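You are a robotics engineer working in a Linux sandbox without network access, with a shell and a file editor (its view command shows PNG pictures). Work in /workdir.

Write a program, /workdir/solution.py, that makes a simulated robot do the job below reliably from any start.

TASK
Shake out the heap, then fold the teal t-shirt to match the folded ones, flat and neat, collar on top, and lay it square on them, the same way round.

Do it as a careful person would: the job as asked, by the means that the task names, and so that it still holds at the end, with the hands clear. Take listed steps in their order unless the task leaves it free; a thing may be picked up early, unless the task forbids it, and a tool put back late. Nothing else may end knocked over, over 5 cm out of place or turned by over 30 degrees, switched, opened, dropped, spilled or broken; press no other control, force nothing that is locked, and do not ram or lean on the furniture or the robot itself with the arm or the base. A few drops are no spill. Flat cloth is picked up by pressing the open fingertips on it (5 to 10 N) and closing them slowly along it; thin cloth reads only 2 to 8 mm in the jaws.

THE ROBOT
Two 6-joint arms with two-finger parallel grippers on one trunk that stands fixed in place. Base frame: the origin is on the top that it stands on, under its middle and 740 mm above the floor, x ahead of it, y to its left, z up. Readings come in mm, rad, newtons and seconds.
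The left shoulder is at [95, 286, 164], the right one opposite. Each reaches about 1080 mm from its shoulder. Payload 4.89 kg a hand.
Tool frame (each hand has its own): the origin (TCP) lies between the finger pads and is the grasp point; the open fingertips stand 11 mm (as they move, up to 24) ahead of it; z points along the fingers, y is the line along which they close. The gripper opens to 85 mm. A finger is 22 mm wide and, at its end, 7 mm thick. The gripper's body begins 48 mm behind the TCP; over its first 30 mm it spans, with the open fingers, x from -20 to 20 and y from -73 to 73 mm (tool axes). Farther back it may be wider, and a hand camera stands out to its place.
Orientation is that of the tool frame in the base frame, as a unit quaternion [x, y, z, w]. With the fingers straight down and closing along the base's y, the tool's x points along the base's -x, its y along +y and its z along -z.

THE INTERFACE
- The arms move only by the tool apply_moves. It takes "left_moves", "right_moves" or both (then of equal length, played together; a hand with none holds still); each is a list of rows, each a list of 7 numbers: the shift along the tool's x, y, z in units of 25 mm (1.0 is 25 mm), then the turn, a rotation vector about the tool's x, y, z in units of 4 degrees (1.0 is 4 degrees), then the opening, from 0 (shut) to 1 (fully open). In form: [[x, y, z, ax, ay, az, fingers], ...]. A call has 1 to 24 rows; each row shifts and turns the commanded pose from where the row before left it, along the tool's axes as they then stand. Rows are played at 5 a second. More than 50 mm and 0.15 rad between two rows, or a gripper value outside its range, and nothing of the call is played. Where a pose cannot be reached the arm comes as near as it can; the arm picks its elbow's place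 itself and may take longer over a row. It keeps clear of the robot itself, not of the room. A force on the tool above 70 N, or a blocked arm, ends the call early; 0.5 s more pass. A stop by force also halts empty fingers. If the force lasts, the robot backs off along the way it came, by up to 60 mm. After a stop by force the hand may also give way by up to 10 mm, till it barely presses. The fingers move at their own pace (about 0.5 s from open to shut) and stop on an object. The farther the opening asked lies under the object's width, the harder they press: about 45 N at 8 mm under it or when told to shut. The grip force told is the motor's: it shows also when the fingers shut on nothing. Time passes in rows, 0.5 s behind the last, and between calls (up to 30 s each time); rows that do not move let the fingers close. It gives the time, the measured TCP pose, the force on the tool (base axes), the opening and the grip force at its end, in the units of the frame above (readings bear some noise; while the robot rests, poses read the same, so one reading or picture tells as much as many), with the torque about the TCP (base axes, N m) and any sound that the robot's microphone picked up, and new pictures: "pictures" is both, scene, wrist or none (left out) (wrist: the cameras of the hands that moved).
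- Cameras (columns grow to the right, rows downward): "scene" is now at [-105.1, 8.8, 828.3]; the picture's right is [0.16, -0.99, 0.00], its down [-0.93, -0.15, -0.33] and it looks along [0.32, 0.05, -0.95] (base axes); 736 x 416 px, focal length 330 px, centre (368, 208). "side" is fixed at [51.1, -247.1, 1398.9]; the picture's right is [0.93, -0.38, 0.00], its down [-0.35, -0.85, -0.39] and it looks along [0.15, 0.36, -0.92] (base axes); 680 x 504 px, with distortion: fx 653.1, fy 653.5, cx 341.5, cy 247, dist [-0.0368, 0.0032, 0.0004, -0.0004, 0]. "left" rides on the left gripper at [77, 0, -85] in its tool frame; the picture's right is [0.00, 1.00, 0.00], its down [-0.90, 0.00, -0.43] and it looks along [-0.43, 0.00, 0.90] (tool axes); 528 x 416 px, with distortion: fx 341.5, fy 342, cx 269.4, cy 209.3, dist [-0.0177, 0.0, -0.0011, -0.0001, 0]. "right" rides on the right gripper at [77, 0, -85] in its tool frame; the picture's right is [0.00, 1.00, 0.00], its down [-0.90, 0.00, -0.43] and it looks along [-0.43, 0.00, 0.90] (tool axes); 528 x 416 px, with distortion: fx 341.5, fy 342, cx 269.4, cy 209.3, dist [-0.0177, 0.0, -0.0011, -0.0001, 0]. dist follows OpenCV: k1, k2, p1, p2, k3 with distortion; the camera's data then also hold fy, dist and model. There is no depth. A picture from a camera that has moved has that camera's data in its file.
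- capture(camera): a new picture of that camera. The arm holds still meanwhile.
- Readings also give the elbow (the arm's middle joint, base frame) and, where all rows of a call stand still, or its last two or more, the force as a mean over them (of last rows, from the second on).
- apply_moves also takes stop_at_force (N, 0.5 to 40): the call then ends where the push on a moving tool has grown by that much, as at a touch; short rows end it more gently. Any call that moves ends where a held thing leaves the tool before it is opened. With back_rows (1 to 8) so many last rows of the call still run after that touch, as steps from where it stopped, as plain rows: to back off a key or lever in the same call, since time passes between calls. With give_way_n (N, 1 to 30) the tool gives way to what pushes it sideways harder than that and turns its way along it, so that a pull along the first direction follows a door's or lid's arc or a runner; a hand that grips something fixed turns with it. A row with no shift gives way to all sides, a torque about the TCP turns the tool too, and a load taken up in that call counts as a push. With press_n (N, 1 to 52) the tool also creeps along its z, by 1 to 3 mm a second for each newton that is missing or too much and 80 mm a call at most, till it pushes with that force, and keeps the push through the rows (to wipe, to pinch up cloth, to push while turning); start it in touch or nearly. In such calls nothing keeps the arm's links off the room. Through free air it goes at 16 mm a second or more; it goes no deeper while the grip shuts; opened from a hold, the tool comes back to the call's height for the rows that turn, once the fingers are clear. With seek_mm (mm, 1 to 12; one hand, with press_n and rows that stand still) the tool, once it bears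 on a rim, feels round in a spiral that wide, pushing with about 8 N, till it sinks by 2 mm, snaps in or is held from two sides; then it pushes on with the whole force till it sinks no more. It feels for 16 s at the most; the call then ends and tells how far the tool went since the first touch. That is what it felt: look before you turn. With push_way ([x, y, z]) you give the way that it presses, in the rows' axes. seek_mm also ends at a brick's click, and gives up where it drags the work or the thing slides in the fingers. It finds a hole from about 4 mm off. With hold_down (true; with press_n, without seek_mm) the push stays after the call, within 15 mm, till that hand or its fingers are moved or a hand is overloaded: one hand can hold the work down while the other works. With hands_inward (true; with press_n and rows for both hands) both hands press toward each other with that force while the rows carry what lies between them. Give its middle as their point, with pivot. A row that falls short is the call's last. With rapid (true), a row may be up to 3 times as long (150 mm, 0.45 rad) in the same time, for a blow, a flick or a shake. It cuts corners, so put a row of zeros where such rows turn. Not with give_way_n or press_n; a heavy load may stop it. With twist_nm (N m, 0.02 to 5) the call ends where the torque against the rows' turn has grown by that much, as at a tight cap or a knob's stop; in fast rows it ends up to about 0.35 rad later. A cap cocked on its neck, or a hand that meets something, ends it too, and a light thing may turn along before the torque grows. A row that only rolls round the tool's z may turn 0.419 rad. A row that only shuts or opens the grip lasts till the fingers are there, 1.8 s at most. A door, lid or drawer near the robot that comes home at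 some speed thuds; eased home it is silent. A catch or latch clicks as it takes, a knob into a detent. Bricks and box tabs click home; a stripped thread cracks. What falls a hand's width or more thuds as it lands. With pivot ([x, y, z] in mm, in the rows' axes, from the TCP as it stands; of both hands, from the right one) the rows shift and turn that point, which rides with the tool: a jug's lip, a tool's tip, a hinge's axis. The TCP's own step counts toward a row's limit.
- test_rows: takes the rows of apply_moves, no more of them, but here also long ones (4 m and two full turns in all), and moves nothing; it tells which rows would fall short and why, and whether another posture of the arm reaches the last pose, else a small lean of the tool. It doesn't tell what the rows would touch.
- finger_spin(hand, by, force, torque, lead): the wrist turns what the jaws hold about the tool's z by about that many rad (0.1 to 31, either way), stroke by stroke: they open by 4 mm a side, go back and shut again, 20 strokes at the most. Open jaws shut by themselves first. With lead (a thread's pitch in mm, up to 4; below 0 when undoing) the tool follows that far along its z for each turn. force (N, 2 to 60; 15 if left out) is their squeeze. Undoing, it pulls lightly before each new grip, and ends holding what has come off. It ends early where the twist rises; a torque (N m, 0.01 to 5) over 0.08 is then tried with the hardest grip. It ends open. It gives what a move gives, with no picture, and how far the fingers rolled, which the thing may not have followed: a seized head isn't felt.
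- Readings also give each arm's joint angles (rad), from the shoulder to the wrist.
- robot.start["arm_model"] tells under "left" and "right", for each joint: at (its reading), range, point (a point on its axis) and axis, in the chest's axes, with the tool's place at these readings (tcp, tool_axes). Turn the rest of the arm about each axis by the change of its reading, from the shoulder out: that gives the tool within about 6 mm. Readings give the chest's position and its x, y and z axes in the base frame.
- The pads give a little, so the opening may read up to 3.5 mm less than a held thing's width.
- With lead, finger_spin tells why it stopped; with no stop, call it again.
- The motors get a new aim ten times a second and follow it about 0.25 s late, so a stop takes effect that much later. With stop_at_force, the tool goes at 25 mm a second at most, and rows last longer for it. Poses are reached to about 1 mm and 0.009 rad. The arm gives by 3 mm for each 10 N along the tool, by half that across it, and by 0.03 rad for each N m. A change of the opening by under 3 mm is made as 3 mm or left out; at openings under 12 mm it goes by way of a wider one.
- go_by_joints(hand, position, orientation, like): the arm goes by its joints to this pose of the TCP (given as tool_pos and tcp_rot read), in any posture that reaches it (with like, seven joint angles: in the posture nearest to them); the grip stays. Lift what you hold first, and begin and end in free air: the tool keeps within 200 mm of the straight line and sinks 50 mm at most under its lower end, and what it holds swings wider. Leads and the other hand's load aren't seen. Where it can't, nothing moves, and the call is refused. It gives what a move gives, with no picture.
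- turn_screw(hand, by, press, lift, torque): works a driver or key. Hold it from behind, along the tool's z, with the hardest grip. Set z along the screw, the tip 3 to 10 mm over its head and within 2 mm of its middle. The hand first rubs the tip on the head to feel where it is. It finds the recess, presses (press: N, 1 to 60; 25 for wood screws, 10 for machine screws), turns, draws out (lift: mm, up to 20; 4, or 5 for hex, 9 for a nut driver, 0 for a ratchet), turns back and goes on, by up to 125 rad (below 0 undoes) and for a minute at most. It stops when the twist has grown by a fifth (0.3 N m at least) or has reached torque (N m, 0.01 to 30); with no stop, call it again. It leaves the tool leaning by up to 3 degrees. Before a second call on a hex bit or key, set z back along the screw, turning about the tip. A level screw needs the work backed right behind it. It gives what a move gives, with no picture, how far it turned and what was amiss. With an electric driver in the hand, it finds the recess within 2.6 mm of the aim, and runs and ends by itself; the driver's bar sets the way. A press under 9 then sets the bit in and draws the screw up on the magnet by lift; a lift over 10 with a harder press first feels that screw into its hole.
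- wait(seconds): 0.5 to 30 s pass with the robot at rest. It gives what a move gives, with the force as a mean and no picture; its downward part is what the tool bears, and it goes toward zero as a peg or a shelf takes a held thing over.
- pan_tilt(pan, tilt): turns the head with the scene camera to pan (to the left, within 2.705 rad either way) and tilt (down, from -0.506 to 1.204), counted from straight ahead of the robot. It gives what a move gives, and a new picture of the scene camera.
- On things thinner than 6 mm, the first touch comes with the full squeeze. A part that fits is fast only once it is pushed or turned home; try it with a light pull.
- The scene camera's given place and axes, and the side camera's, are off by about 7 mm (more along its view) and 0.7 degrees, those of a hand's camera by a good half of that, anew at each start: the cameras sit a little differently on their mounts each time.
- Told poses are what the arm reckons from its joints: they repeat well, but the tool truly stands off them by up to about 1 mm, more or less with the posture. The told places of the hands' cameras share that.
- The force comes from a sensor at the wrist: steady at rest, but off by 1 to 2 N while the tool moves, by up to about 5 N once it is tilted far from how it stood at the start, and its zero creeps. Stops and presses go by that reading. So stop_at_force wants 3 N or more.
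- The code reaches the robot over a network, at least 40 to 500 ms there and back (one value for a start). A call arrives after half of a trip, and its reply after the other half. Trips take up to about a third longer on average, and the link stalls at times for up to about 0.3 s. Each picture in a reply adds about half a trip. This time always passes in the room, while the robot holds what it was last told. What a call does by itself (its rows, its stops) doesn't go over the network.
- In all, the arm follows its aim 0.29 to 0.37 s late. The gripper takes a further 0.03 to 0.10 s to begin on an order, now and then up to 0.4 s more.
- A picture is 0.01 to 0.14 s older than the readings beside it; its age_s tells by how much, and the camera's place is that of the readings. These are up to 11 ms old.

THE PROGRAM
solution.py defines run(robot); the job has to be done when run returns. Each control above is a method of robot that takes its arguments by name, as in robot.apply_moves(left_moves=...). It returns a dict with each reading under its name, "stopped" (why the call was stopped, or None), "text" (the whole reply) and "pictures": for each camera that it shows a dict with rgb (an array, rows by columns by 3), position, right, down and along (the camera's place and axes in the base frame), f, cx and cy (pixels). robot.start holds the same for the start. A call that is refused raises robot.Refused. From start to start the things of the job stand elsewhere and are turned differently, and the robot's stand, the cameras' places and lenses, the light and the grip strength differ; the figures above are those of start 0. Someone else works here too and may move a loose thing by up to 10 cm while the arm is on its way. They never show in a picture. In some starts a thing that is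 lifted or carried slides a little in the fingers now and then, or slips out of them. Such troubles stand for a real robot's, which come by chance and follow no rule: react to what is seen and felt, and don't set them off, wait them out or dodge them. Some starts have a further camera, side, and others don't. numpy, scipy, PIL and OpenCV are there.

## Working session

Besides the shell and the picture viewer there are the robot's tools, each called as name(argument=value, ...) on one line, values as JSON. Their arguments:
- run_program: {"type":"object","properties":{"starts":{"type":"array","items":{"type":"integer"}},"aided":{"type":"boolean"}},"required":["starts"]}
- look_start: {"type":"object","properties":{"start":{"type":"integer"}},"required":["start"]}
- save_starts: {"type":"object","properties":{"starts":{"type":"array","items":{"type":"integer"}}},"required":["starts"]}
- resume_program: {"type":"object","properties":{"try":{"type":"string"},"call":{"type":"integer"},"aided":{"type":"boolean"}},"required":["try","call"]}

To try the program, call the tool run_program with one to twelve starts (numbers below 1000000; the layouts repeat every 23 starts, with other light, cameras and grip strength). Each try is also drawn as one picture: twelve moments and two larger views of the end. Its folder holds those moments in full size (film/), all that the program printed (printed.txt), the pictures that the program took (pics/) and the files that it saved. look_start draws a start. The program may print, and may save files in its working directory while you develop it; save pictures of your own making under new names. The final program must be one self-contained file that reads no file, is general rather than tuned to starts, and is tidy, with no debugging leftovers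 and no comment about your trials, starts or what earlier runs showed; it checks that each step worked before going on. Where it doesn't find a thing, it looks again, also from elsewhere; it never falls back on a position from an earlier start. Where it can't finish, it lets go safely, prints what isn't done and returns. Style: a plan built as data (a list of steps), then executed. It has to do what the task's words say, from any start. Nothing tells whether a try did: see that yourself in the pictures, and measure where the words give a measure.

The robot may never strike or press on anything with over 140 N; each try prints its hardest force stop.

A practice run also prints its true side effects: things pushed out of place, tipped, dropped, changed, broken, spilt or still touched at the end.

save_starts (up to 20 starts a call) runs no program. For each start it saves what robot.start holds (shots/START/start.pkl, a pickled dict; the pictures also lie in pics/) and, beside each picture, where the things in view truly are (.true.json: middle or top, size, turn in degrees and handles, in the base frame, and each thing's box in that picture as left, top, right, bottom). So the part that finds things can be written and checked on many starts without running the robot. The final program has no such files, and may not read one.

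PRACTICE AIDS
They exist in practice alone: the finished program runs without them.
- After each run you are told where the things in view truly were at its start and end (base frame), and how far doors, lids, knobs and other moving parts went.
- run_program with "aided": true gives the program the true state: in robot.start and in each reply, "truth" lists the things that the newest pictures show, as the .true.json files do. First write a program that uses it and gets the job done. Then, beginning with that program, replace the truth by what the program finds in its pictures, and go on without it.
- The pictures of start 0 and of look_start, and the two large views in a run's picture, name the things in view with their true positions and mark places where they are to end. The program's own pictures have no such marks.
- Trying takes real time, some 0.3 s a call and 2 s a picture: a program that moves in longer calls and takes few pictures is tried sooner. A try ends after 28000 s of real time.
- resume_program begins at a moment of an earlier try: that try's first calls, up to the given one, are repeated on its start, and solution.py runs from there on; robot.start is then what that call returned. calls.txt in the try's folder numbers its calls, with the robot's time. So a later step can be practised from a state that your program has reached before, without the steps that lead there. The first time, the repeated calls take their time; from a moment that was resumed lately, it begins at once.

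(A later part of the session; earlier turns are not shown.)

```bash
cd /workdir; cat src/a_kin.py src/b_move.py src/c_hold.py
```

```text
import collections
import contextlib
import itertools

import cv2
import numpy as np
from scipy import ndimage, optimize
from scipy.spatial.transform import Rotation

# ---------------------------------------------------------------- geometry

HANDS = ("left", "right")
OTHER = {"left": "right", "right": "left"}
SIDE = {"left": 1.0, "right": -1.0}
UP = np.array([0.0, 0.0, 1.0])


def unit(v):
    v = np.asarray(v, float)
    return v / np.maximum(np.linalg.norm(v, axis=-1, keepdims=True), 1e-9)


def norm(v):
    return np.linalg.norm(v, axis=-1)


def heading(angle):
    return np.array([np.cos(angle), np.sin(angle)])


def bearing(v):
    return float(np.arctan2(v[1], v[0]))


def perp(v):
    return np.array([-v[1], v[0]])


def wrap(angle):
    return (angle + np.pi) % (2 * np.pi) - np.pi


def at(xy, z):
    return np.array([xy[0], xy[1], z], float)


def spin(vector):
    return Rotation.from_rotvec(vector).as_matrix()


def fingers_down(yaw, lean=0.0, toward=0.0):
    """Tool axes with the camera on the side opposite to yaw, the fingers leaning toward a bearing."""
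    upright = spin(UP * yaw) @ np.diag([-1.0, 1.0, -1.0])
    return spin(lean * np.array([np.sin(toward), -np.cos(toward), 0.0])) @ upright


# ---------------------------------------------------------------- the arms' model

UPPER_ARM, FOREARM, WRIST_OFFSET, WRIST_LINK, TOOL_LENGTH = 425.0, 392.0, 134.0, 100.0, 242.0
SHOULDER = {hand: np.array([60.0, 420.0 * SIDE[hand], 164.0]) for hand in HANDS}
JOINT_LOW = np.array([-2.82, -1.52, 0.035, -1.01, -2.82, -2.91])
JOINT_HIGH = np.array([2.82, 1.81, 2.83, 4.62, 2.82, 2.91])
LINK_RADII = np.array([68, 62, 52, 62, 45, 46, 46, 46, 36, 24, 33], float)
ARMS_APART = 16.0
MAST = (np.array([[0, 0, 0], [40, 0, 165], [0, 0, 170], [-130, -30, 830]], float),
        np.array([[0, 0, 160], [-70, 0, 165], [-120, 0, 780], [-130, 30, 830]], float),
        np.array([42, 36, 24, 65], float))


def arm_plane(hand, yaw):
    zero = np.zeros_like(yaw)
    ahead = np.stack([np.cos(yaw), np.sin(yaw), zero], -1)
    return ahead, SIDE[hand] * np.stack([np.sin(yaw), -np.cos(yaw), zero], -1)


def forward(hand, q):
    """Tool places, tool axes and link capsules for rows of six joint angles."""
    q = np.atleast_2d(q)
    ahead, inward = arm_plane(hand, -SIDE[hand] * q[:, 0])

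    def tilted(angle):
        return np.sin(angle)[:, None] * ahead + np.cos(angle)[:, None] * UP

    base = SHOULDER[hand] + 0 * ahead
    elbow = base + UPPER_ARM * tilted(q[:, 1])
    wrist1 = elbow + FOREARM * tilted(q[:, 1] + q[:, 2])
    pitch = q[:, 1] + q[:, 2] - q[:, 3]
    link = tilted(pitch + np.pi / 2)
    wrist2 = wrist1 + WRIST_OFFSET * inward
    wrist3 = wrist2 + WRIST_LINK * link
    z = -np.sin(q[:, 4:5]) * tilted(pitch) + np.cos(q[:, 4:5]) * inward
    roll = -SIDE[hand] * q[:, 5:6]
    x = -np.cos(roll) * link - np.sin(roll) * np.cross(z, link)
    y = np.cross(z, x)
    tcp = wrist3 + TOOL_LENGTH * z
    ends = [(base * [1, 1, 0], base + 30 * UP), (base, base + 150 * inward),
            (base + 138 * inward, elbow + 138 * inward), (elbow + 153 * inward, elbow + 7 * inward),
            (elbow + 7 * inward, wrist1 + 7 * inward), (wrist1 - 10 * inward, wrist2),
            (wrist2 - 15 * link, wrist3), (wrist3 - 15 * z, tcp - 115 * z),
            (tcp - 45 * y - 58 * z, tcp + 45 * y - 58 * z), (tcp + 30 * x - 120 * z, tcp + 78 * x - 90 * z),
            (tcp - 50 * z, tcp + 8 * z)]
    links = (np.stack([a for a, _ in ends], 1), np.stack([b for _, b in ends], 1), LINK_RADII)
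    return tcp, np.stack([x, y, z], -1), links


def inverse(hand, places, axes):
    """Joint angles (elbow up, wrist unflipped) for tool poses; NaN where out of reach."""
    places, axes = np.reshape(places, (-1, 3)), np.reshape(axes, (-1, 3, 3))
    side, z = SIDE[hand], axes[:, :, 2]
    w = places - TOOL_LENGTH * z - SHOULDER[hand]
    with np.errstate(invalid="ignore"):
        yaw = np.arctan2(w[:, 1], w[:, 0]) + side * np.arcsin(WRIST_OFFSET / norm(w[:, :2]))
        ahead, inward = arm_plane(hand, yaw)
        swing = np.arccos(np.clip((z * inward).sum(1), -1, 1))
        pitch = np.arctan2(-(z * ahead).sum(1), -z[:, 2])
        link = np.cos(pitch)[:, None] * ahead - np.sin(pitch)[:, None] * UP
        out = (w * ahead).sum(1) - WRIST_LINK * np.cos(pitch)
        high = w[:, 2] + WRIST_LINK * np.sin(pitch)
        elbow = np.arccos((out ** 2 + high ** 2 - UPPER_ARM ** 2 - FOREARM ** 2) / (2 * UPPER_ARM * FOREARM))
        lift = np.arctan2(out, high) - np.arctan2(FOREARM * np.sin(elbow), UPPER_ARM + FOREARM * np.cos(elbow))
        x = axes[:, :, 0]
        roll = np.arctan2(-(x * np.cross(z, link)).sum(1), -(x * link).sum(1))
    return np.stack([-side * yaw, lift, elbow, lift + elbow - pitch, swing, -side * roll], 1)


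def part(links, index):
    return links[0][..., index, :], links[1][..., index, :], links[2][index]


def gap(first, second):
    """Least distance between two sets of capsules, for each row of poses."""
    p, d1 = first[0][..., :, None, :], (first[1] - first[0])[..., :, None, :]
    q, d2 = second[0][..., None, :, :], (second[1] - second[0])[..., None, :, :]
    r = p - q

    def dot(u, v):
        return np.einsum("...i,...i->...", u, v)

    a, e, b, c, f = dot(d1, d1) + 1e-6, dot(d2, d2) + 1e-6, dot(d1, d2), dot(d1, r), dot(d2, r)
    s = np.clip((b * f - c * e) / np.maximum(a * e - b * b, 1e-6), 0, 1)
    t = np.clip((b * s + f) / e, 0, 1)
    s = np.clip((b * t - c) / a, 0, 1)
    apart = norm(r + s[..., None] * d1 - t[..., None] * d2) - first[2][:, None] - second[2][None, :]
    return apart.min((-1, -2))


def own_room(hand, q):
    """Room (mm) that an arm has to the mast, itself, the table and its joints' ends; below 0 it has none."""
    q = np.atleast_2d(q)
    valid = np.isfinite(q).all(1)
    q = np.where(valid[:, None], q, 0.0)
    links = forward(hand, q)[2]
    lowest = np.minimum(links[0][:, 3:10, 2], links[1][:, 3:10, 2]) - LINK_RADII[3:10]
    joints = np.minimum(q - JOINT_LOW, JOINT_HIGH - q).min(1)
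    wrist_out = ((links[1][:, 6] - SHOULDER[hand]) * arm_plane(hand, -SIDE[hand] * q[:, 0])[0]).sum(1)
    room = np.min([gap(part(links, slice(2, 11)), MAST) - 6,
                   gap(part(links, slice(5, 11)), part(links, slice(0, 3))) - 14,
                   gap(part(links, slice(8, 11)), part(links, slice(4, 5))),
                   lowest[:, :4].min(1) - 50, lowest[:, 4:].min(1) + 30, wrist_out - 60,
                   400 * (joints - 0.04), 300 * (q[:, 2] - 0.25), 200 * (np.sin(q[:, 4]) - 0.25)], 0)
    return np.where(valid, room, -1e3)


def room_between(left_q, right_q):
    left, right = (forward(hand, np.nan_to_num(q))[2] for hand, q in zip(HANDS, (left_q, right_q)))
    return gap(left, right) - ARMS_APART


# ---------------------------------------------------------------- moving

ROW_MM, ROW_RAD, ROWS_A_CALL = 48.0, 0.145, 24
LEAST_ROOM = 8.0


class Trouble(Exception):
    """A step did not work out; the plan goes on from what is seen then."""


def blend(start, end, shares):
    """Poses on the straight way between two poses."""
    turn = Rotation.from_matrix(start[1].T @ end[1]).as_rotvec()
    shares = np.asarray(shares, float)[:, None]
    return start[0] + shares * (end[0] - start[0]), start[1] @ spin(shares * turn)


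def steps_of(track):
    places, axes = track
    turns = Rotation.from_matrix(np.swapaxes(axes[:-1], 1, 2) @ axes[1:]).as_rotvec()
    return np.einsum("nji,nj->ni", axes[:-1], np.diff(places, axis=0)), turns


def through(poses, samples=12):
    """A finely sampled track through poses, straight from each to the next."""
    shares = np.arange(1, samples + 1) / samples
    legs = [blend(a, b, shares) for a, b in zip(poses, poses[1:])]
    return (np.concatenate([[poses[0][0]]] + [leg[0] for leg in legs]),
            np.concatenate([[poses[0][1]]] + [leg[1] for leg in legs]))


def paced(tracks, row_mm, row_rad):
    """The tracks cut into rows that take each hand no faster than asked."""
    effort = 1e-6
    for track in tracks.values():
        shifts, turns = steps_of(track)
        effort = np.maximum(effort, np.maximum(norm(shifts) / row_mm, norm(turns) / row_rad))
    time = np.concatenate([[0], np.cumsum(effort)])
    marks = np.interp(np.linspace(0, time[-1], int(np.ceil(time[-1])) + 1), time, np.arange(len(time)))
    index = np.minimum(marks.astype(int), len(time) - 2)
    share = (marks - index)[:, None]
    result = {}
    for hand, (places, axes) in tracks.items():
        turns = steps_of((places, axes))[1][index]
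        result[hand] = (places[index] + share * (places[index + 1] - places[index]), axes[index] @ spin(share * turns))
    return result


class Arms:
    """Both arms: readings, checked moves and pictures."""

    def __init__(self, robot):
        self.robot, self.now = robot, robot.start
        self.opening = {hand: 0.0 if self.width(hand) < 20 else min(1.0, self.width(hand) / 85) for hand in HANDS}
        self.dice = np.random.default_rng(0)
        self.keep_off = None

    def place(self, hand):
        return np.array(self.now[hand + "_tool_pos"], float)

    def axes(self, hand):
        return Rotation.from_quat(self.now[hand + "_tcp_rot"]).as_matrix()

    def pose(self, hand):
        return self.place(hand), self.axes(hand)

    def joints(self, hand):
        return np.delete(np.array(self.now[hand + "_joint angles"], float), 2)

    def width(self, hand):
        return self.now[hand + "_width"]

    def force(self, hand):
        return np.array(self.now[hand + "_ft_force"], float)

    def call(self, control, **arguments):
        try:
            self.now = {**self.now, **getattr(self.robot, control)(**arguments)}
        except self.robot.Refused as refusal:
            raise Trouble(f"{control} was refused: {refusal}")
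        return self.now

    def picture(self, camera):
        return self.call("capture", camera=camera)["pictures"][camera]

    def room(self, joint_tracks):
        """Least room along joint tracks; an arm without one stands still."""
        q = {hand: np.atleast_2d(joint_tracks.get(hand, self.joints(hand))) for hand in HANDS}
        room = room_between(q["left"], q["right"])
        for hand, track in joint_tracks.items():
            room = np.minimum(room, own_room(hand, track))
            if len(q[hand]) > 1 and not np.abs(np.diff(q[hand], axis=0)).max() < 2.0:
                return -1e3
        if len(room) > 2 and room[0] > -100:
            room = room + max(0.0, 2 * LEAST_ROOM - room[0]) * np.linspace(1, 0, len(room))
        return float(room.min())

    def track_room(self, tracks):
        return self.room({hand: inverse(hand, *track) for hand, track in tracks.items()})

    def play(self, tracks, opening=None, speed=240.0, rest=0, **options):
        """Plays tracks that begin at the hands' present poses, at a speed in mm a second."""
        pace = speed / 5
        self.opening.update(opening or {})
        if pace > ROW_MM:
            options["rapid"] = True
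        for _ in range(7):
            tracks, rows = paced(tracks, pace, ROW_RAD * max(1.0, pace / ROW_MM)), {}
            for hand, track in tracks.items():
                shifts, turns = steps_of(track)
                steps = np.vstack([np.hstack([shifts / 25, np.degrees(turns) / 4]), np.zeros((rest, 6))])[:ROWS_A_CALL]
                rows[hand] = np.hstack([steps, np.full((len(steps), 1), self.opening[hand])])
            stopped = self.send(rows, **options)
            if stopped and "stop_at_force" not in options:
                raise Trouble(stopped)
            misses = np.max([norm(places - self.place(hand)) + 50 * norm(axes - self.axes(hand)).max(1)
                             for hand, (places, axes) in tracks.items()], 0)
            if stopped or misses[-1] < (6 if len(misses) > ROWS_A_CALL + 1 else 15):
                return
            reached = int(np.argmin(misses))
            if misses[reached] > 45:
                break
            onward = min(reached + (1 if reached == ROWS_A_CALL else 2), len(misses) - 1)
            tracks = self.lines({hand: list(zip(*track))[onward:] for hand, track in tracks.items()})
        raise Trouble("an arm fell short")

    def send(self, rows, **options):
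        self.call("apply_moves", **{hand + "_moves": np.asarray(rows[hand], float).tolist() for hand in rows}, **options)
        self.opening.update({hand: float(rows[hand][-1][6]) for hand in rows})
        return self.now["stopped"]

    def lines(self, ways):
        return {hand: through([self.pose(hand)] + list(poses)) for hand, poses in ways.items()}

    def go(self, ways, **options):
        """Takes each hand straight through its list of poses."""
        tracks = self.lines(ways)
        if self.track_room(tracks) < -8:
            raise Trouble("no room for the arms on this way")
        self.play(tracks, **options)

    def shift(self, offsets, **options):
        self.go({hand: [(self.place(hand) + offset, self.axes(hand))] for hand, offset in offsets.items()}, **options)

    def grip(self, openings, rows=1, **options):
        return self.send({hand: [[0] * 6 + [opening]] * rows for hand, opening in openings.items()}, **options)

    def free_way(self, goals, floor, keep_off=None):
        """Joint tracks to the goal poses, with the tools above a floor and clear of the capsules keep_off."""
        ends = {hand: (self.joints(hand), inverse(hand, *goal)[0]) for hand, goal in goals.items()}
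        if not all(np.isfinite(end).all() for _, end in ends.values()):
            raise Trouble("a pose is out of reach")
        share = np.linspace(0, 1, 25)[:, None]
        best = (-1e9, None)
        for attempt in range(160):
            tracks, room = {}, 1e3
            for hand, (start, end) in ends.items():
                reach = min(attempt, 60) / 60 * np.array([0.7, 0.5, 0.6, 0.6, 0.5, 0.0])
                timing = share ** np.exp(self.dice.normal() * min(attempt, 20) / 40)
                tracks[hand] = start + timing * (end - start) + np.sin(np.pi * share) * self.dice.normal(size=6) * reach
                places, _, links = forward(hand, tracks[hand])
                limit = np.minimum(floor, np.minimum(places[0, 2] + norm(places[:, :2] - places[0, :2]),
                                                     places[-1, 2] + norm(places[:, :2] - places[-1, :2])))
                room = min(room, (places[:, 2] - limit).min() + 32)
                if keep_off is not None:
                    off = gap(part(links, slice(3, 11)), keep_off)
                    room = min(room, off.min() + max(0.0, 25 - min(off[0], off[-1])))
            if room > best[0]:
                room = min(room, self.room(tracks))
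            if room > best[0]:
                best = (room, tracks)
            if best[0] > 20 - attempt / 5 and best[0] > 0:
                return best[1]
        raise Trouble("no free way for the arms")

    def travel(self, goals, floor=120.0, keep_off=None, speed=500.0, **options):
        """Takes the hands to poses by a free way in joint space."""
        tracks = {}
        for hand, q in self.free_way(goals, floor, keep_off or self.keep_off).items():
            places, axes, _ = forward(hand, q)
            places[0], axes[0] = self.pose(hand)
            tracks[hand] = (places, axes)
        self.play(tracks, speed=speed, **options)


# ---------------------------------------------------------------- ways of the fingertips
# A way is a list of stations. A station's lean is a level vector that points where the fingers point;
# its length is their angle from the plumb line. None in a way stands for the hand as it is.

Station = collections.namedtuple("Station", "tip yaw lean pinch", defaults=((0.0, 0.0), False))
Choices = collections.namedtuple("Choices", "places axes starts ends offsets costs joints")

TIP_AHEAD, HOVER = 22.0, 40.0
ASIDE = {hand: (at((230, 770 * SIDE[hand]), 330), fingers_down(0.9 * SIDE[hand])) for hand in HANDS}
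REST = {hand: (at((500, 470 * SIDE[hand]), 300), fingers_down(0.0)) for hand in HANDS}
PARKED = {hand: inverse(hand, *ASIDE[hand])[0] for hand in HANDS}
LEANS = [[0.0, 0.0]] + [size * heading(k * np.pi / 4) for size in (0.18, 0.36, 0.58, 0.8) for k in range(8)]
FREEDOM = np.array([[*lean, twist] for twist in (0.0, 0.55, -0.55) for lean in LEANS])
PINCH_LEANS = np.array([0.0, 0.15, -0.15, 0.3, -0.3, 0.45, -0.45, 0.6, -0.6, 0.72, -0.72])


def leaning(yaws, leans):
    """Tool axes for yaws and leans."""
    return spin(np.c_[leans[:, 1], -leans[:, 0], 0 * yaws]) @ spin(np.outer(yaws, UP)) @ fingers_down(0.0)


def yaw_of(axes):
    swing = np.cross(axes[:, 2], -UP)
    upright = spin(unit(swing) * np.arctan2(norm(swing), -axes[2, 2])) @ axes
    return bearing(-upright[:, 0])


def shortfall(room):
    return np.maximum(0, 28 - room) / 25 + 100 * (room < LEAST_ROOM)


def standing(hand, q):
    """The one choice of a hand that stays as it is."""
    places, axes, links = forward(hand, q)
    return Choices(places, axes, links[0], links[1], np.zeros((1, 3)), np.zeros(1), np.atleast_2d(q))


def choices(hand, station, keep_off, rival):
    """The poses near a station, best first.

    A pinch may lean only along the fingers' width, so that both touch. rival is the other hand's place."""
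    tip, yaw, lean, pinch = station
    offsets = np.outer(PINCH_LEANS, [*heading(yaw), 0]) if pinch else FREEDOM
    axes = leaning(yaw + offsets[:, 2], lean + offsets[:, :2])
    places = tip - TIP_AHEAD * axes[:, :, 2]
    q = inverse(hand, places, axes)
    links, room = forward(hand, np.nan_to_num(q))[2], own_room(hand, q)
    if pinch:
        room = np.minimum(room, own_room(hand, inverse(hand, places + HOVER * UP, axes)))
    if keep_off is not None:
        room = np.minimum(room, gap(part(links, slice(3, 10)), keep_off) + 15)
    costs = (1.0 if tip[2] < 90 else 0.4) * norm(offsets) + shortfall(room) + 100 * (norm(lean + offsets[:, :2]) > 1.02)
    crowding = np.maximum(0, 260 - norm(links[1][:, 5:8, :2] - rival[:2]).min(1)) / 120
    order = np.argsort(costs + crowding)
    order = order[costs[order] < 100]
    return Choices(*(field[order] for field in (places, axes, links[0], links[1], offsets, costs, np.nan_to_num(q))))


def way_choices(hand, way, turn, other_way, keep_off, idle):
    """The choices at each station of a way with its yaws turned, or None where one has none."""
    found, waiting = [], forward(OTHER[hand], idle[OTHER[hand]])[0][0]
    for station, other in zip(way, other_way):
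        found.append(choices(hand, station._replace(yaw=station.yaw + turn), keep_off, other.tip if other else waiting)
                     if station else standing(hand, idle[hand]))
        if not len(found[-1].costs):
            return None
    return found


def best_poses(found, idle, kept):
    """The cheapest run through the first choices of one or both hands, as its cost and each hand's poses."""
    count = len(next(iter(found.values())))
    runs = [[Choices(*(field[:kept] for field in options)) for options in found.get(hand, [standing(hand, idle[hand])] * count)]
            for hand in HANDS]
    total, sources = 0.0, []
    for k, (left, right) in enumerate(zip(*runs)):
        if k:
            left_step, right_step = (0.5 * norm(run[k].offsets[:, None] - run[k - 1].offsets)
                                     + 100 * (norm(run[k].joints[:, None] - run[k - 1].joints) > 3) for run in runs)
            left_sums = left_step[:, :, None] + total
            right_sums = left_sums.min(1)[:, None] + right_step
            sources.append((left_sums.argmin(1), right_sums.argmin(2)))
            total = right_sums.min(2)
        apart = gap(part((left.starts[:, None], left.ends[:, None], LINK_RADII), slice(2, 11)),
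                    part((right.starts, right.ends, LINK_RADII), slice(2, 11)))
        total = total + left.costs[:, None] + right.costs + shortfall(apart - ARMS_APART) * (len(left.costs) * len(right.costs) > 1)
        if total.min() >= 100:
            return 100.0, None
    picks = [np.unravel_index(np.argmin(total), total.shape)]
    for left_source, right_source in reversed(sources):
        picks.insert(0, (left_source[picks[0][0], right_source[picks[0]]], right_source[picks[0]]))
    return float(total.min()), {hand: [(options.places[pick[k]], options.axes[pick[k]]) for options, pick in zip(runs[k], picks)]
                                for k, hand in enumerate(HANDS) if hand in found}


def passable(poses, idle):
    """Whether the arms have room all along the straight legs between their poses."""
    q = {hand: inverse(hand, *through(stops, 5))[1:] for hand, stops in poses.items()}
    return (all(own_room(hand, track).min() > 2 and np.abs(np.diff(track, axis=0)).max() < 2 for hand, track in q.items())
            and room_between(*(q.get(hand, idle[hand]) for hand in HANDS)).min() > 2)


def plan_ways(ways, turns=None, hands=None, keep_off=None, idle=PARKED):
    """Shares out one or two ways among the hands; returns the cost and each hand's poses (None where nothing fits).

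    turns lists for each way the changes of its yaw that would do as well; idle holds the arms' joints as they stand."""
    trials = []
    for order in [hands] if hands else itertools.permutations(HANDS, len(ways)):
        options = []
        for k, (hand, way) in enumerate(zip(order, ways)):
            other_way = ways[1 - k] if len(ways) == 2 else [None] * len(way)
            options.append([])
            for turn, flip in itertools.product(turns[k] if turns else (0.0,), (0.0, np.pi) if way[0] and way[0].pinch else (0.0,)):
                found = way_choices(hand, way, turn + flip, other_way, keep_off, idle)
                if found:
                    options[-1].append((0.4 * abs(wrap(2 * turn)), sum(station.costs.min() for station in found), found))
            if not options[-1]:
                break
        for pair in itertools.product(*options):
            trials.append((sum(extra + least for extra, least, _ in pair), sum(extra for extra, _, _ in pair),
                           {hand: found for hand, (_, _, found) in zip(order, pair)}))
    trials.sort(key=lambda trial: trial[0])
    best = (100.0, None)
    for kept, count in ((16, 20), (44, 6)):
        for least, extra, found in trials[:count]:
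            if least < best[0] - 0.2:
                cost, poses = best_poses(found, idle, kept)
                if cost + extra < best[0] and passable(poses, idle):
                    best = (cost + extra, poses)
        if best[1]:
            break
    return best


def legs(poses, first=None, last=None):
    return {hand: stops[first:last] for hand, stops in poses.items()}


class Hands(Arms):
    """Moves told by where the fingertips go."""

    def tip(self, hand):
        return self.place(hand) + TIP_AHEAD * self.axes(hand)[:, 2]

    def yaw(self, hand):
        return yaw_of(self.axes(hand))

    def postures(self):
        return {hand: self.joints(hand) for hand in HANDS}

    def unwind(self):
        """Takes an arm that has slipped into another posture back into the one that all ways are planned for."""
        for hand in HANDS:
            for place, axes in (REST[hand], ASIDE[hand]):
                if not norm(inverse(hand, *self.pose(hand))[0] - self.joints(hand)) < 0.3:
                    with contextlib.suppress(Trouble):
                        self.call("go_by_joints", hand=hand, position=place.tolist(), orientation=Rotation.from_matrix(axes).as_quat().tolist(),
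                                  like=np.insert(inverse(hand, place, axes)[0], 2, 0.0).tolist())

    def onward(self, hands, ways, turns=(0.0,)):
        """Poses that take the hands from where they are along their ways, or None."""
        _, poses = plan_ways([[None, *way] for way in ways], [turns] * len(ways), hands, self.keep_off, self.postures())
        return poses and legs(poses, 1)
```

```bash
cd /workdir; cat src/d_see.py src/e_shape.py src/g_site.py src/h_cloth.py
```

```text
# ---------------------------------------------------------------- seeing

CELL = 2.0
GRID_X, GRID_Y = np.arange(-300.0, 1000.0, CELL), np.arange(-800.0, 800.0, CELL)
GRID = np.stack(np.meshgrid(GRID_X, GRID_Y, indexing="ij"), -1)
CORNER = GRID[0, 0]


def project(camera, points):
    """Pixels of points in the base frame; far outside the picture for what the camera cannot see."""
    offset = np.asarray(points, float) - camera["position"]
    depth = offset @ np.asarray(camera["along"])
    x, y = (offset @ np.asarray(camera[axis]) / np.maximum(depth, 1.0) for axis in ("right", "down"))
    k1, k2, p1, p2, k3 = camera.get("dist", [0.0] * 5)
    r2 = x * x + y * y
    radial = 1 + r2 * (k1 + r2 * (k2 + r2 * k3))
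    pixels = np.stack([camera["f"] * (x * radial + 2 * p1 * x * y + p2 * (r2 + 2 * x * x)) + camera["cx"],
                       camera.get("fy", camera["f"]) * (y * radial + p1 * (r2 + 2 * y * y) + 2 * p2 * x * y)
                       + camera["cy"]], -1)
    return np.where(((depth < 1) | (r2 > 4))[..., None], -1e4, pixels)


def colours(rgb):
    """Masks of teal cloth, purple print and wood, by ratios that brightness does not change."""
    smooth = cv2.GaussianBlur(rgb.astype(np.float32), (0, 0), 0.8) + 6
    green, blue = np.log(smooth[..., 1] / smooth[..., 0]), np.log(smooth[..., 2] / smooth[..., 1])
    return ((green > 0.14) & (green - 1.3 * blue > 0.27), (blue > 0.28) & (green < -0.05),
            (green < -0.1) & (blue < -0.2) & (blue < green + 0.12))


def disc(radius):
    return cv2.getStructuringElement(cv2.MORPH_ELLIPSE, (2 * int(round(radius / CELL)) + 1,) * 2)


def grown(mask, radius):
    change = cv2.dilate if radius > 0 else cv2.erode
    return change(mask.astype(np.uint8), disc(abs(radius))) > 0


def area(mask):
    return float(mask.sum()) * CELL ** 2


def blobs(mask):
    """The connected parts of a mask, largest first."""
    count, labels, stats, _ = cv2.connectedComponentsWithStats(mask.astype(np.uint8), connectivity=4)
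    return [labels == 1 + k for k in np.argsort(-stats[1:, cv2.CC_STAT_AREA])[:6]]


def sample(grid, points):
    cells = (np.asarray(points, float)[..., :2] - CORNER) / CELL
    return ndimage.map_coordinates(np.asarray(grid, np.float32), np.moveaxis(np.atleast_2d(cells), -1, 0), order=1,
                                   mode="nearest").reshape(cells.shape[:-1])


def filled(polygon):
    cells = np.round((np.asarray(polygon) - CORNER)[:, ::-1] / CELL * 8).astype(np.int32)
    return cv2.fillPoly(np.zeros(GRID.shape[:2], np.uint8), [cells], 1, shift=3) > 0


def depth_in(mask):
    """Signed distance to a mask's edge, positive inside."""
    inside, outside = (cv2.distanceTransform(m.astype(np.uint8), cv2.DIST_L2, 5) for m in (mask, ~mask))
    return CELL * np.where(mask, inside - 0.5, 0.5 - outside)


def resampled(line, step):
    run = np.concatenate([[0], np.cumsum(norm(np.diff(line, axis=0)))])
    marks = np.linspace(0, run[-1], max(2, int(round(run[-1] / step)) + 1))
    return np.stack([np.interp(marks, run, line[:, k]) for k in range(2)], 1)


def outline(mask, step=CELL):
    """The outer edge of a mask, counter-clockwise seen from above, in even steps."""
    found = max(cv2.findContours(mask.astype(np.uint8), cv2.RETR_EXTERNAL, cv2.CHAIN_APPROX_NONE)[0], key=len)
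    line = ndimage.gaussian_filter1d(found[:, 0, ::-1] * CELL + CORNER, 1.2, axis=0, mode="wrap")
    if (line[:, 0] * np.roll(line[:, 1], -1) - line[:, 1] * np.roll(line[:, 0], -1)).sum() < 0:
        line = line[::-1]
    return resampled(np.vstack([line, line[:1]]), step)[:-1]


def robot_cover(arms, name, camera):
    """The pixels of a picture that the robot itself may hide."""
    cover = np.zeros(camera["rgb"].shape[:2], np.uint8)
    bodies = [part(MAST, slice(0, 3))]
    for hand in HANDS:
        links = part(forward(hand, arms.joints(hand))[2], slice(0, 7 if hand == name else 10))
        bodies.append((links[0][0], links[1][0], links[2]))
        for side in (-1, 1):
            inner = arms.width(hand) / 2 - 1
            finger = [(x * half, side * y, z) for x in (-1, 1) for half, z, reach in ((12, 25 - inner / 3.2, 12), (16, -55, 34))
                      for y in (inner, inner + reach)]
            pixels = project(camera, arms.place(hand) + np.array(finger) @ arms.axes(hand).T)
            if (pixels > -1e4).all():
                cv2.fillConvexPoly(cover, cv2.convexHull(pixels.astype(np.int32)), 1)
    for starts, ends, radii in bodies:
        for start, end, radius in zip(starts, ends, radii):
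            balls = np.linspace(start, end, int(norm(end - start) / 12) + 2)
            depths = (balls - camera["position"]) @ np.asarray(camera["along"])
            for pixel, depth, far in zip(project(camera, balls), depths, norm(balls - camera["position"])):
                if pixel[0] > -1e4 and far > 2.2 * radius + 60:
                    cv2.circle(cover, tuple(int(v) for v in pixel), int(camera["f"] * (radius + 2) * far / depth ** 2), 1, -1)
    return cover


class View:
    """A picture laid onto a level plane."""

    def __init__(self, camera, cover, height):
        self.camera, self.cover, self.height = camera, cover, height
        self.eye = np.asarray(camera["position"], float)
        pixels = project(camera, np.dstack([GRID, np.full(GRID.shape[:2], height)])).astype(np.float32)
        self.rgb = cv2.remap(camera["rgb"], pixels, None, cv2.INTER_LINEAR)
        self.seen = cv2.remap(1 - cover, pixels, None, cv2.INTER_NEAREST) > 0
        self.teal, self.purple, self.wood = (mask & self.seen for mask in colours(self.rgb))

    def level(self, height):
        return View(self.camera, self.cover, height)

    def hide(self, points):
        """Takes what lies behind the body with these corner points as not seen."""
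        cast = self.eye + (points - self.eye) * ((self.eye[2] - self.height) / (self.eye[2] - points[:, 2]))[:, None]
        self.seen = self.seen & ~filled(cv2.convexHull(cast[:, :2].astype(np.float32))[:, 0])
        self.teal, self.purple, self.wood = (mask & self.seen for mask in (self.teal, self.purple, self.wood))
        return self

    def add(self, other):
        """Fills in from another view what this one does not show."""
        for name in ("teal", "purple", "wood", "seen"):
            setattr(self, name, np.where(self.seen, getattr(self, name), getattr(other, name)))


class Eyes(Hands):
    """Looks at places on the table with the cameras."""

    def __init__(self, robot):
        super().__init__(robot)
        self.mounts = {}
        for hand in HANDS:
            camera, (place, axes) = robot.start["pictures"][hand], self.pose(hand)
            self.mounts[hand] = {**camera, "position": axes.T @ (camera["position"] - place),
                                 **{axis: axes.T @ camera[axis] for axis in ("right", "down", "along")}}

    def view(self, name, height=4.0):
        camera = self.picture(name)
        return View(camera, robot_cover(self, name, camera), height)

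    def head_view(self, target, height=4.0):
        toward = np.asarray(target, float) - self.robot.start["pictures"]["scene"]["position"]
        tilt = min(1.2, np.arctan2(-toward[2], norm(toward[:2])))
        camera = self.call("pan_tilt", pan=0.5 * bearing(toward), tilt=float(tilt))["pictures"]["scene"]
        return View(camera, robot_cover(self, "scene", camera), height)

    def lookouts(self, hand, points, other_q, keep_off):
        """Poses from which a hand's camera sees the points past the arms, and their costs."""
        mount, count = self.mounts[hand], 2500
        middle = (points.min(0) + points.max(0)) / 2
        eyes = middle + self.dice.uniform([-130, -130, 300], [130, 130, 680], (count, 3))
        along = unit(middle + self.dice.uniform(-150, 150, (count, 3)) * [1, 1, 0] - eyes)
        right = unit(np.cross(along, np.c_[heading(self.dice.uniform(-np.pi, np.pi, count)).T, np.zeros(count)]))
        axes = np.stack([right, np.cross(along, right), along], -1) @ np.array([mount[k] for k in ("right", "down", "along")])
        axes = Rotation.from_matrix(axes).as_matrix()
        places = eyes - axes @ mount["position"]
        u, v = np.moveaxis(project(mount, (points - places[:, None]) @ axes), -1, 0)
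        rows, columns = mount["rgb"].shape[:2]
        tip_u, tip_v = project(mount, [13, 38, 14])
        hidden = (v > tip_v - 6) & (abs(u - mount["cx"]) > tip_u - mount["cx"] - 6)
        cost = 20 * (hidden | (u < 6) | (v < 6) | (u > columns - 6) | (v > rows - 6)).mean(1)
        cost += (eyes[:, 2] - middle[2]) / 500 + 3 * norm((eyes - middle)[:, :2]) / (eyes[:, 2] - middle[2])
        best = np.argsort(cost)[:400]
        places, axes, eyes, cost = places[best], axes[best], eyes[best], cost[best]
        q = inverse(hand, places, axes)
        links, others = forward(hand, np.nan_to_num(q))[2], forward(OTHER[hand], other_q)[2]
        room = np.minimum(own_room(hand, q), gap(links, others) - ARMS_APART)
        if keep_off is not None:
            room = np.minimum(room, gap(part(links, slice(3, 11)), keep_off))
        cost += shortfall(room) + 0.08 * np.nan_to_num(norm(q - self.joints(hand)))
        for point in points:
            ray = (eyes[:, None], point[None, None], np.zeros(1))
            cost += 20 / len(points) * (np.min([gap(ray, part(links, slice(0, 7))), gap(ray, others), gap(ray, MAST)], 0) < 0)
        return places, axes, cost

    def look(self, points, height=4.0, hands=HANDS, keep_off=None):
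        """A view of points on the table from above, by one of the given hands; these end open."""
        points, options = np.c_[points, np.full(len(points), height)], []
        for hand in hands:
            resting = {OTHER[hand]: REST[OTHER[hand]]} if OTHER[hand] in hands else {}
            other_q = inverse(OTHER[hand], *REST[OTHER[hand]]) if resting else self.joints(OTHER[hand])
            places, axes, cost = self.lookouts(hand, points, other_q, keep_off or self.keep_off)
            options += [(cost[k], hand, {hand: (places[k], axes[k]), **resting}) for k in np.argsort(cost)[:4]]
        for _, hand, goals in sorted(options, key=lambda option: option[0]):
            try:
                self.travel(goals, keep_off=keep_off, opening=dict.fromkeys(hands, 1.0), rest=1)
                return self.view(hand, height)
            except Trouble:
                continue
        raise Trouble("no place to look from")


# ---------------------------------------------------------------- the shirt's shape

# Half of the flat shirt's edge as (along, across) in mm, from the back of the neck to the hem.
HALF_EDGE = np.array([[218, 0], [222, 30], [234, 52], [214, 100], [194, 147], [174, 190], [122, 262],
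                      [42, 213], [48, 173], [-100, 172], [-240, 171], [-240, 0]], float)
EDGE = np.vstack([HALF_EDGE, HALF_EDGE[-2:0:-1] * [1, -1]])


class Frame:
    """A place and a direction on the table; its points are (along, across)."""

    def __init__(self, origin, angle):
        self.origin, self.angle = np.asarray(origin, float)[:2], float(angle)
        self.axes = np.array([heading(angle), perp(heading(angle))])

    def __call__(self, points):
        return self.origin + np.asarray(points, float) @ self.axes

    def local(self, points):
        return (np.asarray(points, float)[..., :2] - self.origin) @ self.axes.T


def fit_edge(depth, model, frame, scale=8.0):
    """The frame near the given one that puts the model's points on a mask's edge, and their misses."""
    def misses(guess):
        return sample(depth, Frame(guess[:2], guess[2] / 200)(model))

    best = optimize.least_squares(misses, [*frame.origin, 200 * frame.angle], loss="cauchy", f_scale=scale,
                                  diff_step=None, x_scale=10.0, max_nfev=40)
    return Frame(best.x[:2], best.x[2] / 200), best.fun


def fit_box(line, frame):
    """The rectangle that an outline follows, as its frame and half sizes, and how far each point lies outside it."""
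    def misses(guess):
        return (abs(Frame(guess[:2], guess[2] / 200).local(line)) - guess[3:]).max(1)

    low, high = np.percentile(frame.local(line), [8, 92], axis=0)
    best = optimize.least_squares(misses, [*frame((low + high) / 2), 200 * frame.angle, *(high - low) / 2], loss="soft_l1", f_scale=4.0)
    return Frame(best.x[:2], best.x[2] / 200), best.x[3:], best.fun


# ---------------------------------------------------------------- the table and the pile

PILE_HALF, PILE_TOP = np.array([122.0, 107.0]), 50.0
BOARD_HALF = np.array([150.0, 128.0])
PRINT_AT = 35.0
CORNERS = np.array([[1, 1], [-1, 1], [-1, -1], [1, -1]], float)


def rim(half, step=40.0):
    return resampled(CORNERS[[0, 1, 2, 3, 0]] * half, step)[:-1]


def solid(view):
    """Cloth with its print, without specks."""
    return grown(grown(ndimage.binary_fill_holes(grown(view.teal | view.purple, 4)), -8), 4)


def find_table(view):
    """Signed distance to the edge of the wooden top that the robot stands on."""
    near = view.wood & (norm(GRID) < 330)
    if area(near) < 2e4:
        raise Trouble("the table is not seen")
    ratios = np.diff(np.log(cv2.GaussianBlur(view.rgb.astype(np.float32), (0, 0), 1.5) + 6), axis=-1)
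    like = view.seen & (norm(ratios - np.median(ratios[near], axis=0)) < 0.13)
    top = max(blobs(grown(grown(like, -5), 5)), key=lambda blob: area(blob & near))
    return depth_in(hull(top))


def find_pile(view):
    """The frame of the pile, its first axis from the collar to the fold, or None."""
    cloth, best = solid(view), (0.7, None)
    inside = np.vstack([rim(PILE_HALF - 18), rim(PILE_HALF / 2)])
    inner, outer = cloth + 0.6 * ~view.seen, (view.seen & ~cloth) + 0.6 * ~view.seen
    for mark in blobs(grown(grown(view.purple, 5), -5)):
        for angle in np.radians(np.arange(0, 360, 4)) if area(mark) > 1500 else ():
            frame = Frame(GRID[mark].mean(0) - PRINT_AT * heading(angle), angle)
            score = sample(inner, frame(inside)).mean() * sample(outer, frame(rim(PILE_HALF + 24))).mean()
            if score > best[0]:
                best = (score, frame)
    return best[1]


def hull(mask):
    return filled(cv2.convexHull(GRID[mask].astype(np.float32))[:, 0])


def measure_pile(view):
    """The pile's frame from a close view, or None."""
    rough = find_pile(view)
    if rough is None:
        return None
    cloth = blobs(solid(view) & filled(rough(CORNERS * (PILE_HALF + 20))))[0]
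    frame, misses = fit_edge(depth_in(hull(cloth)), rim(PILE_HALF - 3, 8.0), rough)
    return frame if np.median(np.abs(misses)) < 8 else None


POSTS = np.array([[0, 0], [40, 0], SHOULDER["left"][:2], SHOULDER["right"][:2]])
POST_RADII = np.array([42.0, 30.0, 70.0, 70.0])


class Site:
    """The table with what stands on it, as distances from each of its points."""

    def __init__(self, table, pile):
        self.table, self.pile = table, pile
        self.posts = (norm(GRID[:, :, None] - POSTS) - POST_RADII).min(-1)
        self.board = -depth_in(filled(pile(CORNERS * BOARD_HALF)))
        self.free = np.min([table, self.posts, self.board], 0)
        self.pile_box = np.array([at(corner, z) for corner in pile(CORNERS * (PILE_HALF + 9)) for z in (8, PILE_TOP)])
        rods = [[at(pile([end, across]), 15) for across in (-70, 0, 70)] for end in (-85, 85)]
        self.pile_rods = (np.array(rods[0]), np.array(rods[1]), np.full(3, 42.0))

    def pinch_turns(self, point, yaw, turns=(0.0,)):
        """Those turns of a pinch with which both fingers come down on the free table."""
        return [turn for turn in turns if sample(self.free, point + np.outer([-25, 25], perp(heading(yaw + turn)))).min() > 8]

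    def plan(self, ways, turns=None, hands=None, idle=PARKED):
        return plan_ways(ways, turns, hands, self.pile_rods, idle)


# ---------------------------------------------------------------- reading the shirt

# The print as (along, across) from the gem's middle, which lies GEM_AT up from the shirt's middle.
GEM = np.array([[37, 33], [6, 52], [-52, 0], [6, -52], [37, -33]], float)
LETTERS = np.stack(np.meshgrid([-72.0, -68.0, -64.0], np.arange(-68.0, 69.0, 4)), -1).reshape(-1, 2)
GEM_AT = 89.0


def find_print(view, cloth):
    """The shirt's frame as its print tells it, or None where no whole gem shows."""
    ink = grown(cloth, -3) & view.seen & ~view.teal
    gems = [blob for blob in blobs(grown(grown(ink, -8), 8)) if area(blob & view.purple) > 1500]
    if not gems or not 3500 < area(gems[0]) < 9000:
        return None
    middle, depth, letters = GRID[gems[0]].mean(0), depth_in(gems[0]), ink & ~grown(gems[0], 4)
    edge = resampled(np.vstack([GEM, GEM[:1]]), 5)
    frames = [Frame(middle, angle) for angle in np.radians(np.arange(0, 360, 3))]
    best = min(frames, key=lambda frame: np.abs(sample(depth, frame(edge))).mean() - 8 * sample(letters, frame(LETTERS)).mean())
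    return Frame(best([-GEM_AT, 0]), best.angle)


def bends(line, reach=14.0):
    """How sharply an outline turns at each of its points; corners that stand out count above 0."""
    step = int(reach / CELL)
    ahead, behind = (np.roll(line, -step, 0) - line) @ [1, 1j], (line - np.roll(line, step, 0)) @ [1, 1j]
    return np.angle(ahead / behind)


def stretches(line, arcs):
    """For each point of an outline, the points that far along it, as complex numbers about their middle."""
    around = (line @ [1, 1j])[(np.arange(len(line))[:, None] + (arcs / CELL).astype(int)) % len(line)]
    return around - around.mean(1, keepdims=True)


def laid_over(around, half, arcs):
    """How far each stretch of an outline lies off a symmetric piece of edge that is turned to fit it."""
    half = resampled(np.asarray(half, float), 1.0)[abs(arcs)]
    model = half[:, 0] + 1j * np.sign(arcs) * half[:, 1]
    model -= model.mean()
    turn = around @ model.conj()
    return around * (turn / abs(turn)).conj()[:, None] - model


def find_neck(line, printed=None):
    """The index of the neck's middle on an outline, and how far (mm) the outline there is from a collar's and shoulders'."""
    arcs, misfit = np.arange(-126, 127, 6), np.inf
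    around, weights = stretches(line, arcs), np.where(abs(arcs) < 80, 2.0, 1.0)
    weights = np.sqrt(weights / weights.sum())
    hinges = np.c_[arcs ** 0, arcs, np.maximum(0, arcs - 55), np.maximum(0, -arcs - 55)] * weights[:, None]
    for dip, width in itertools.product((0.7, 1.1), (0.9, 1.0, 1.1)):
        half = HALF_EDGE[:7] * [1, width]
        half[:2, 0] = half[2, 0] + dip * (half[:2, 0] - half[2, 0])
        off = laid_over(around, half, arcs).real
        detail = off * weights - (off * weights) @ hinges @ np.linalg.pinv(hinges)
        misfit = np.minimum(misfit, norm(detail) + 0.3 * np.sqrt((off ** 2).mean(1)))
    if printed is not None:
        misfit = misfit - 1.0 + np.maximum(0, norm(line - printed(HALF_EDGE[0])) - 30) / 15
    return int(np.argmin(misfit)), float(misfit.min())


def find_hem(line):
    """How far (mm) an outline is from a hem between two square corners, the index of its middle, and its half length."""
    found = []
    for half in (146, 154, 162, 170):
        arcs = np.arange(-half - 80, half + 81, 6)
        misfit = np.sqrt((abs(laid_over(stretches(line, arcs), [[0, 0], [0, half], [-90, half]], arcs)) ** 2).mean(1))
        found.append((float(misfit.min()), int(np.argmin(misfit)), half))
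    return min(found)


def creases(view, mask):
    """The share of a mask's inside that lies in the shade of folds and wrinkles."""
    light = np.log(view.rgb[..., 1] + 6.0)
    shade = cv2.GaussianBlur(light, (0, 0), 6.0) - cv2.GaussianBlur(light, (0, 0), 1.2)
    inside = grown(mask & view.teal, -14)
    return area(inside & (shade > 0.09)) / max(area(inside), 1.0)
```

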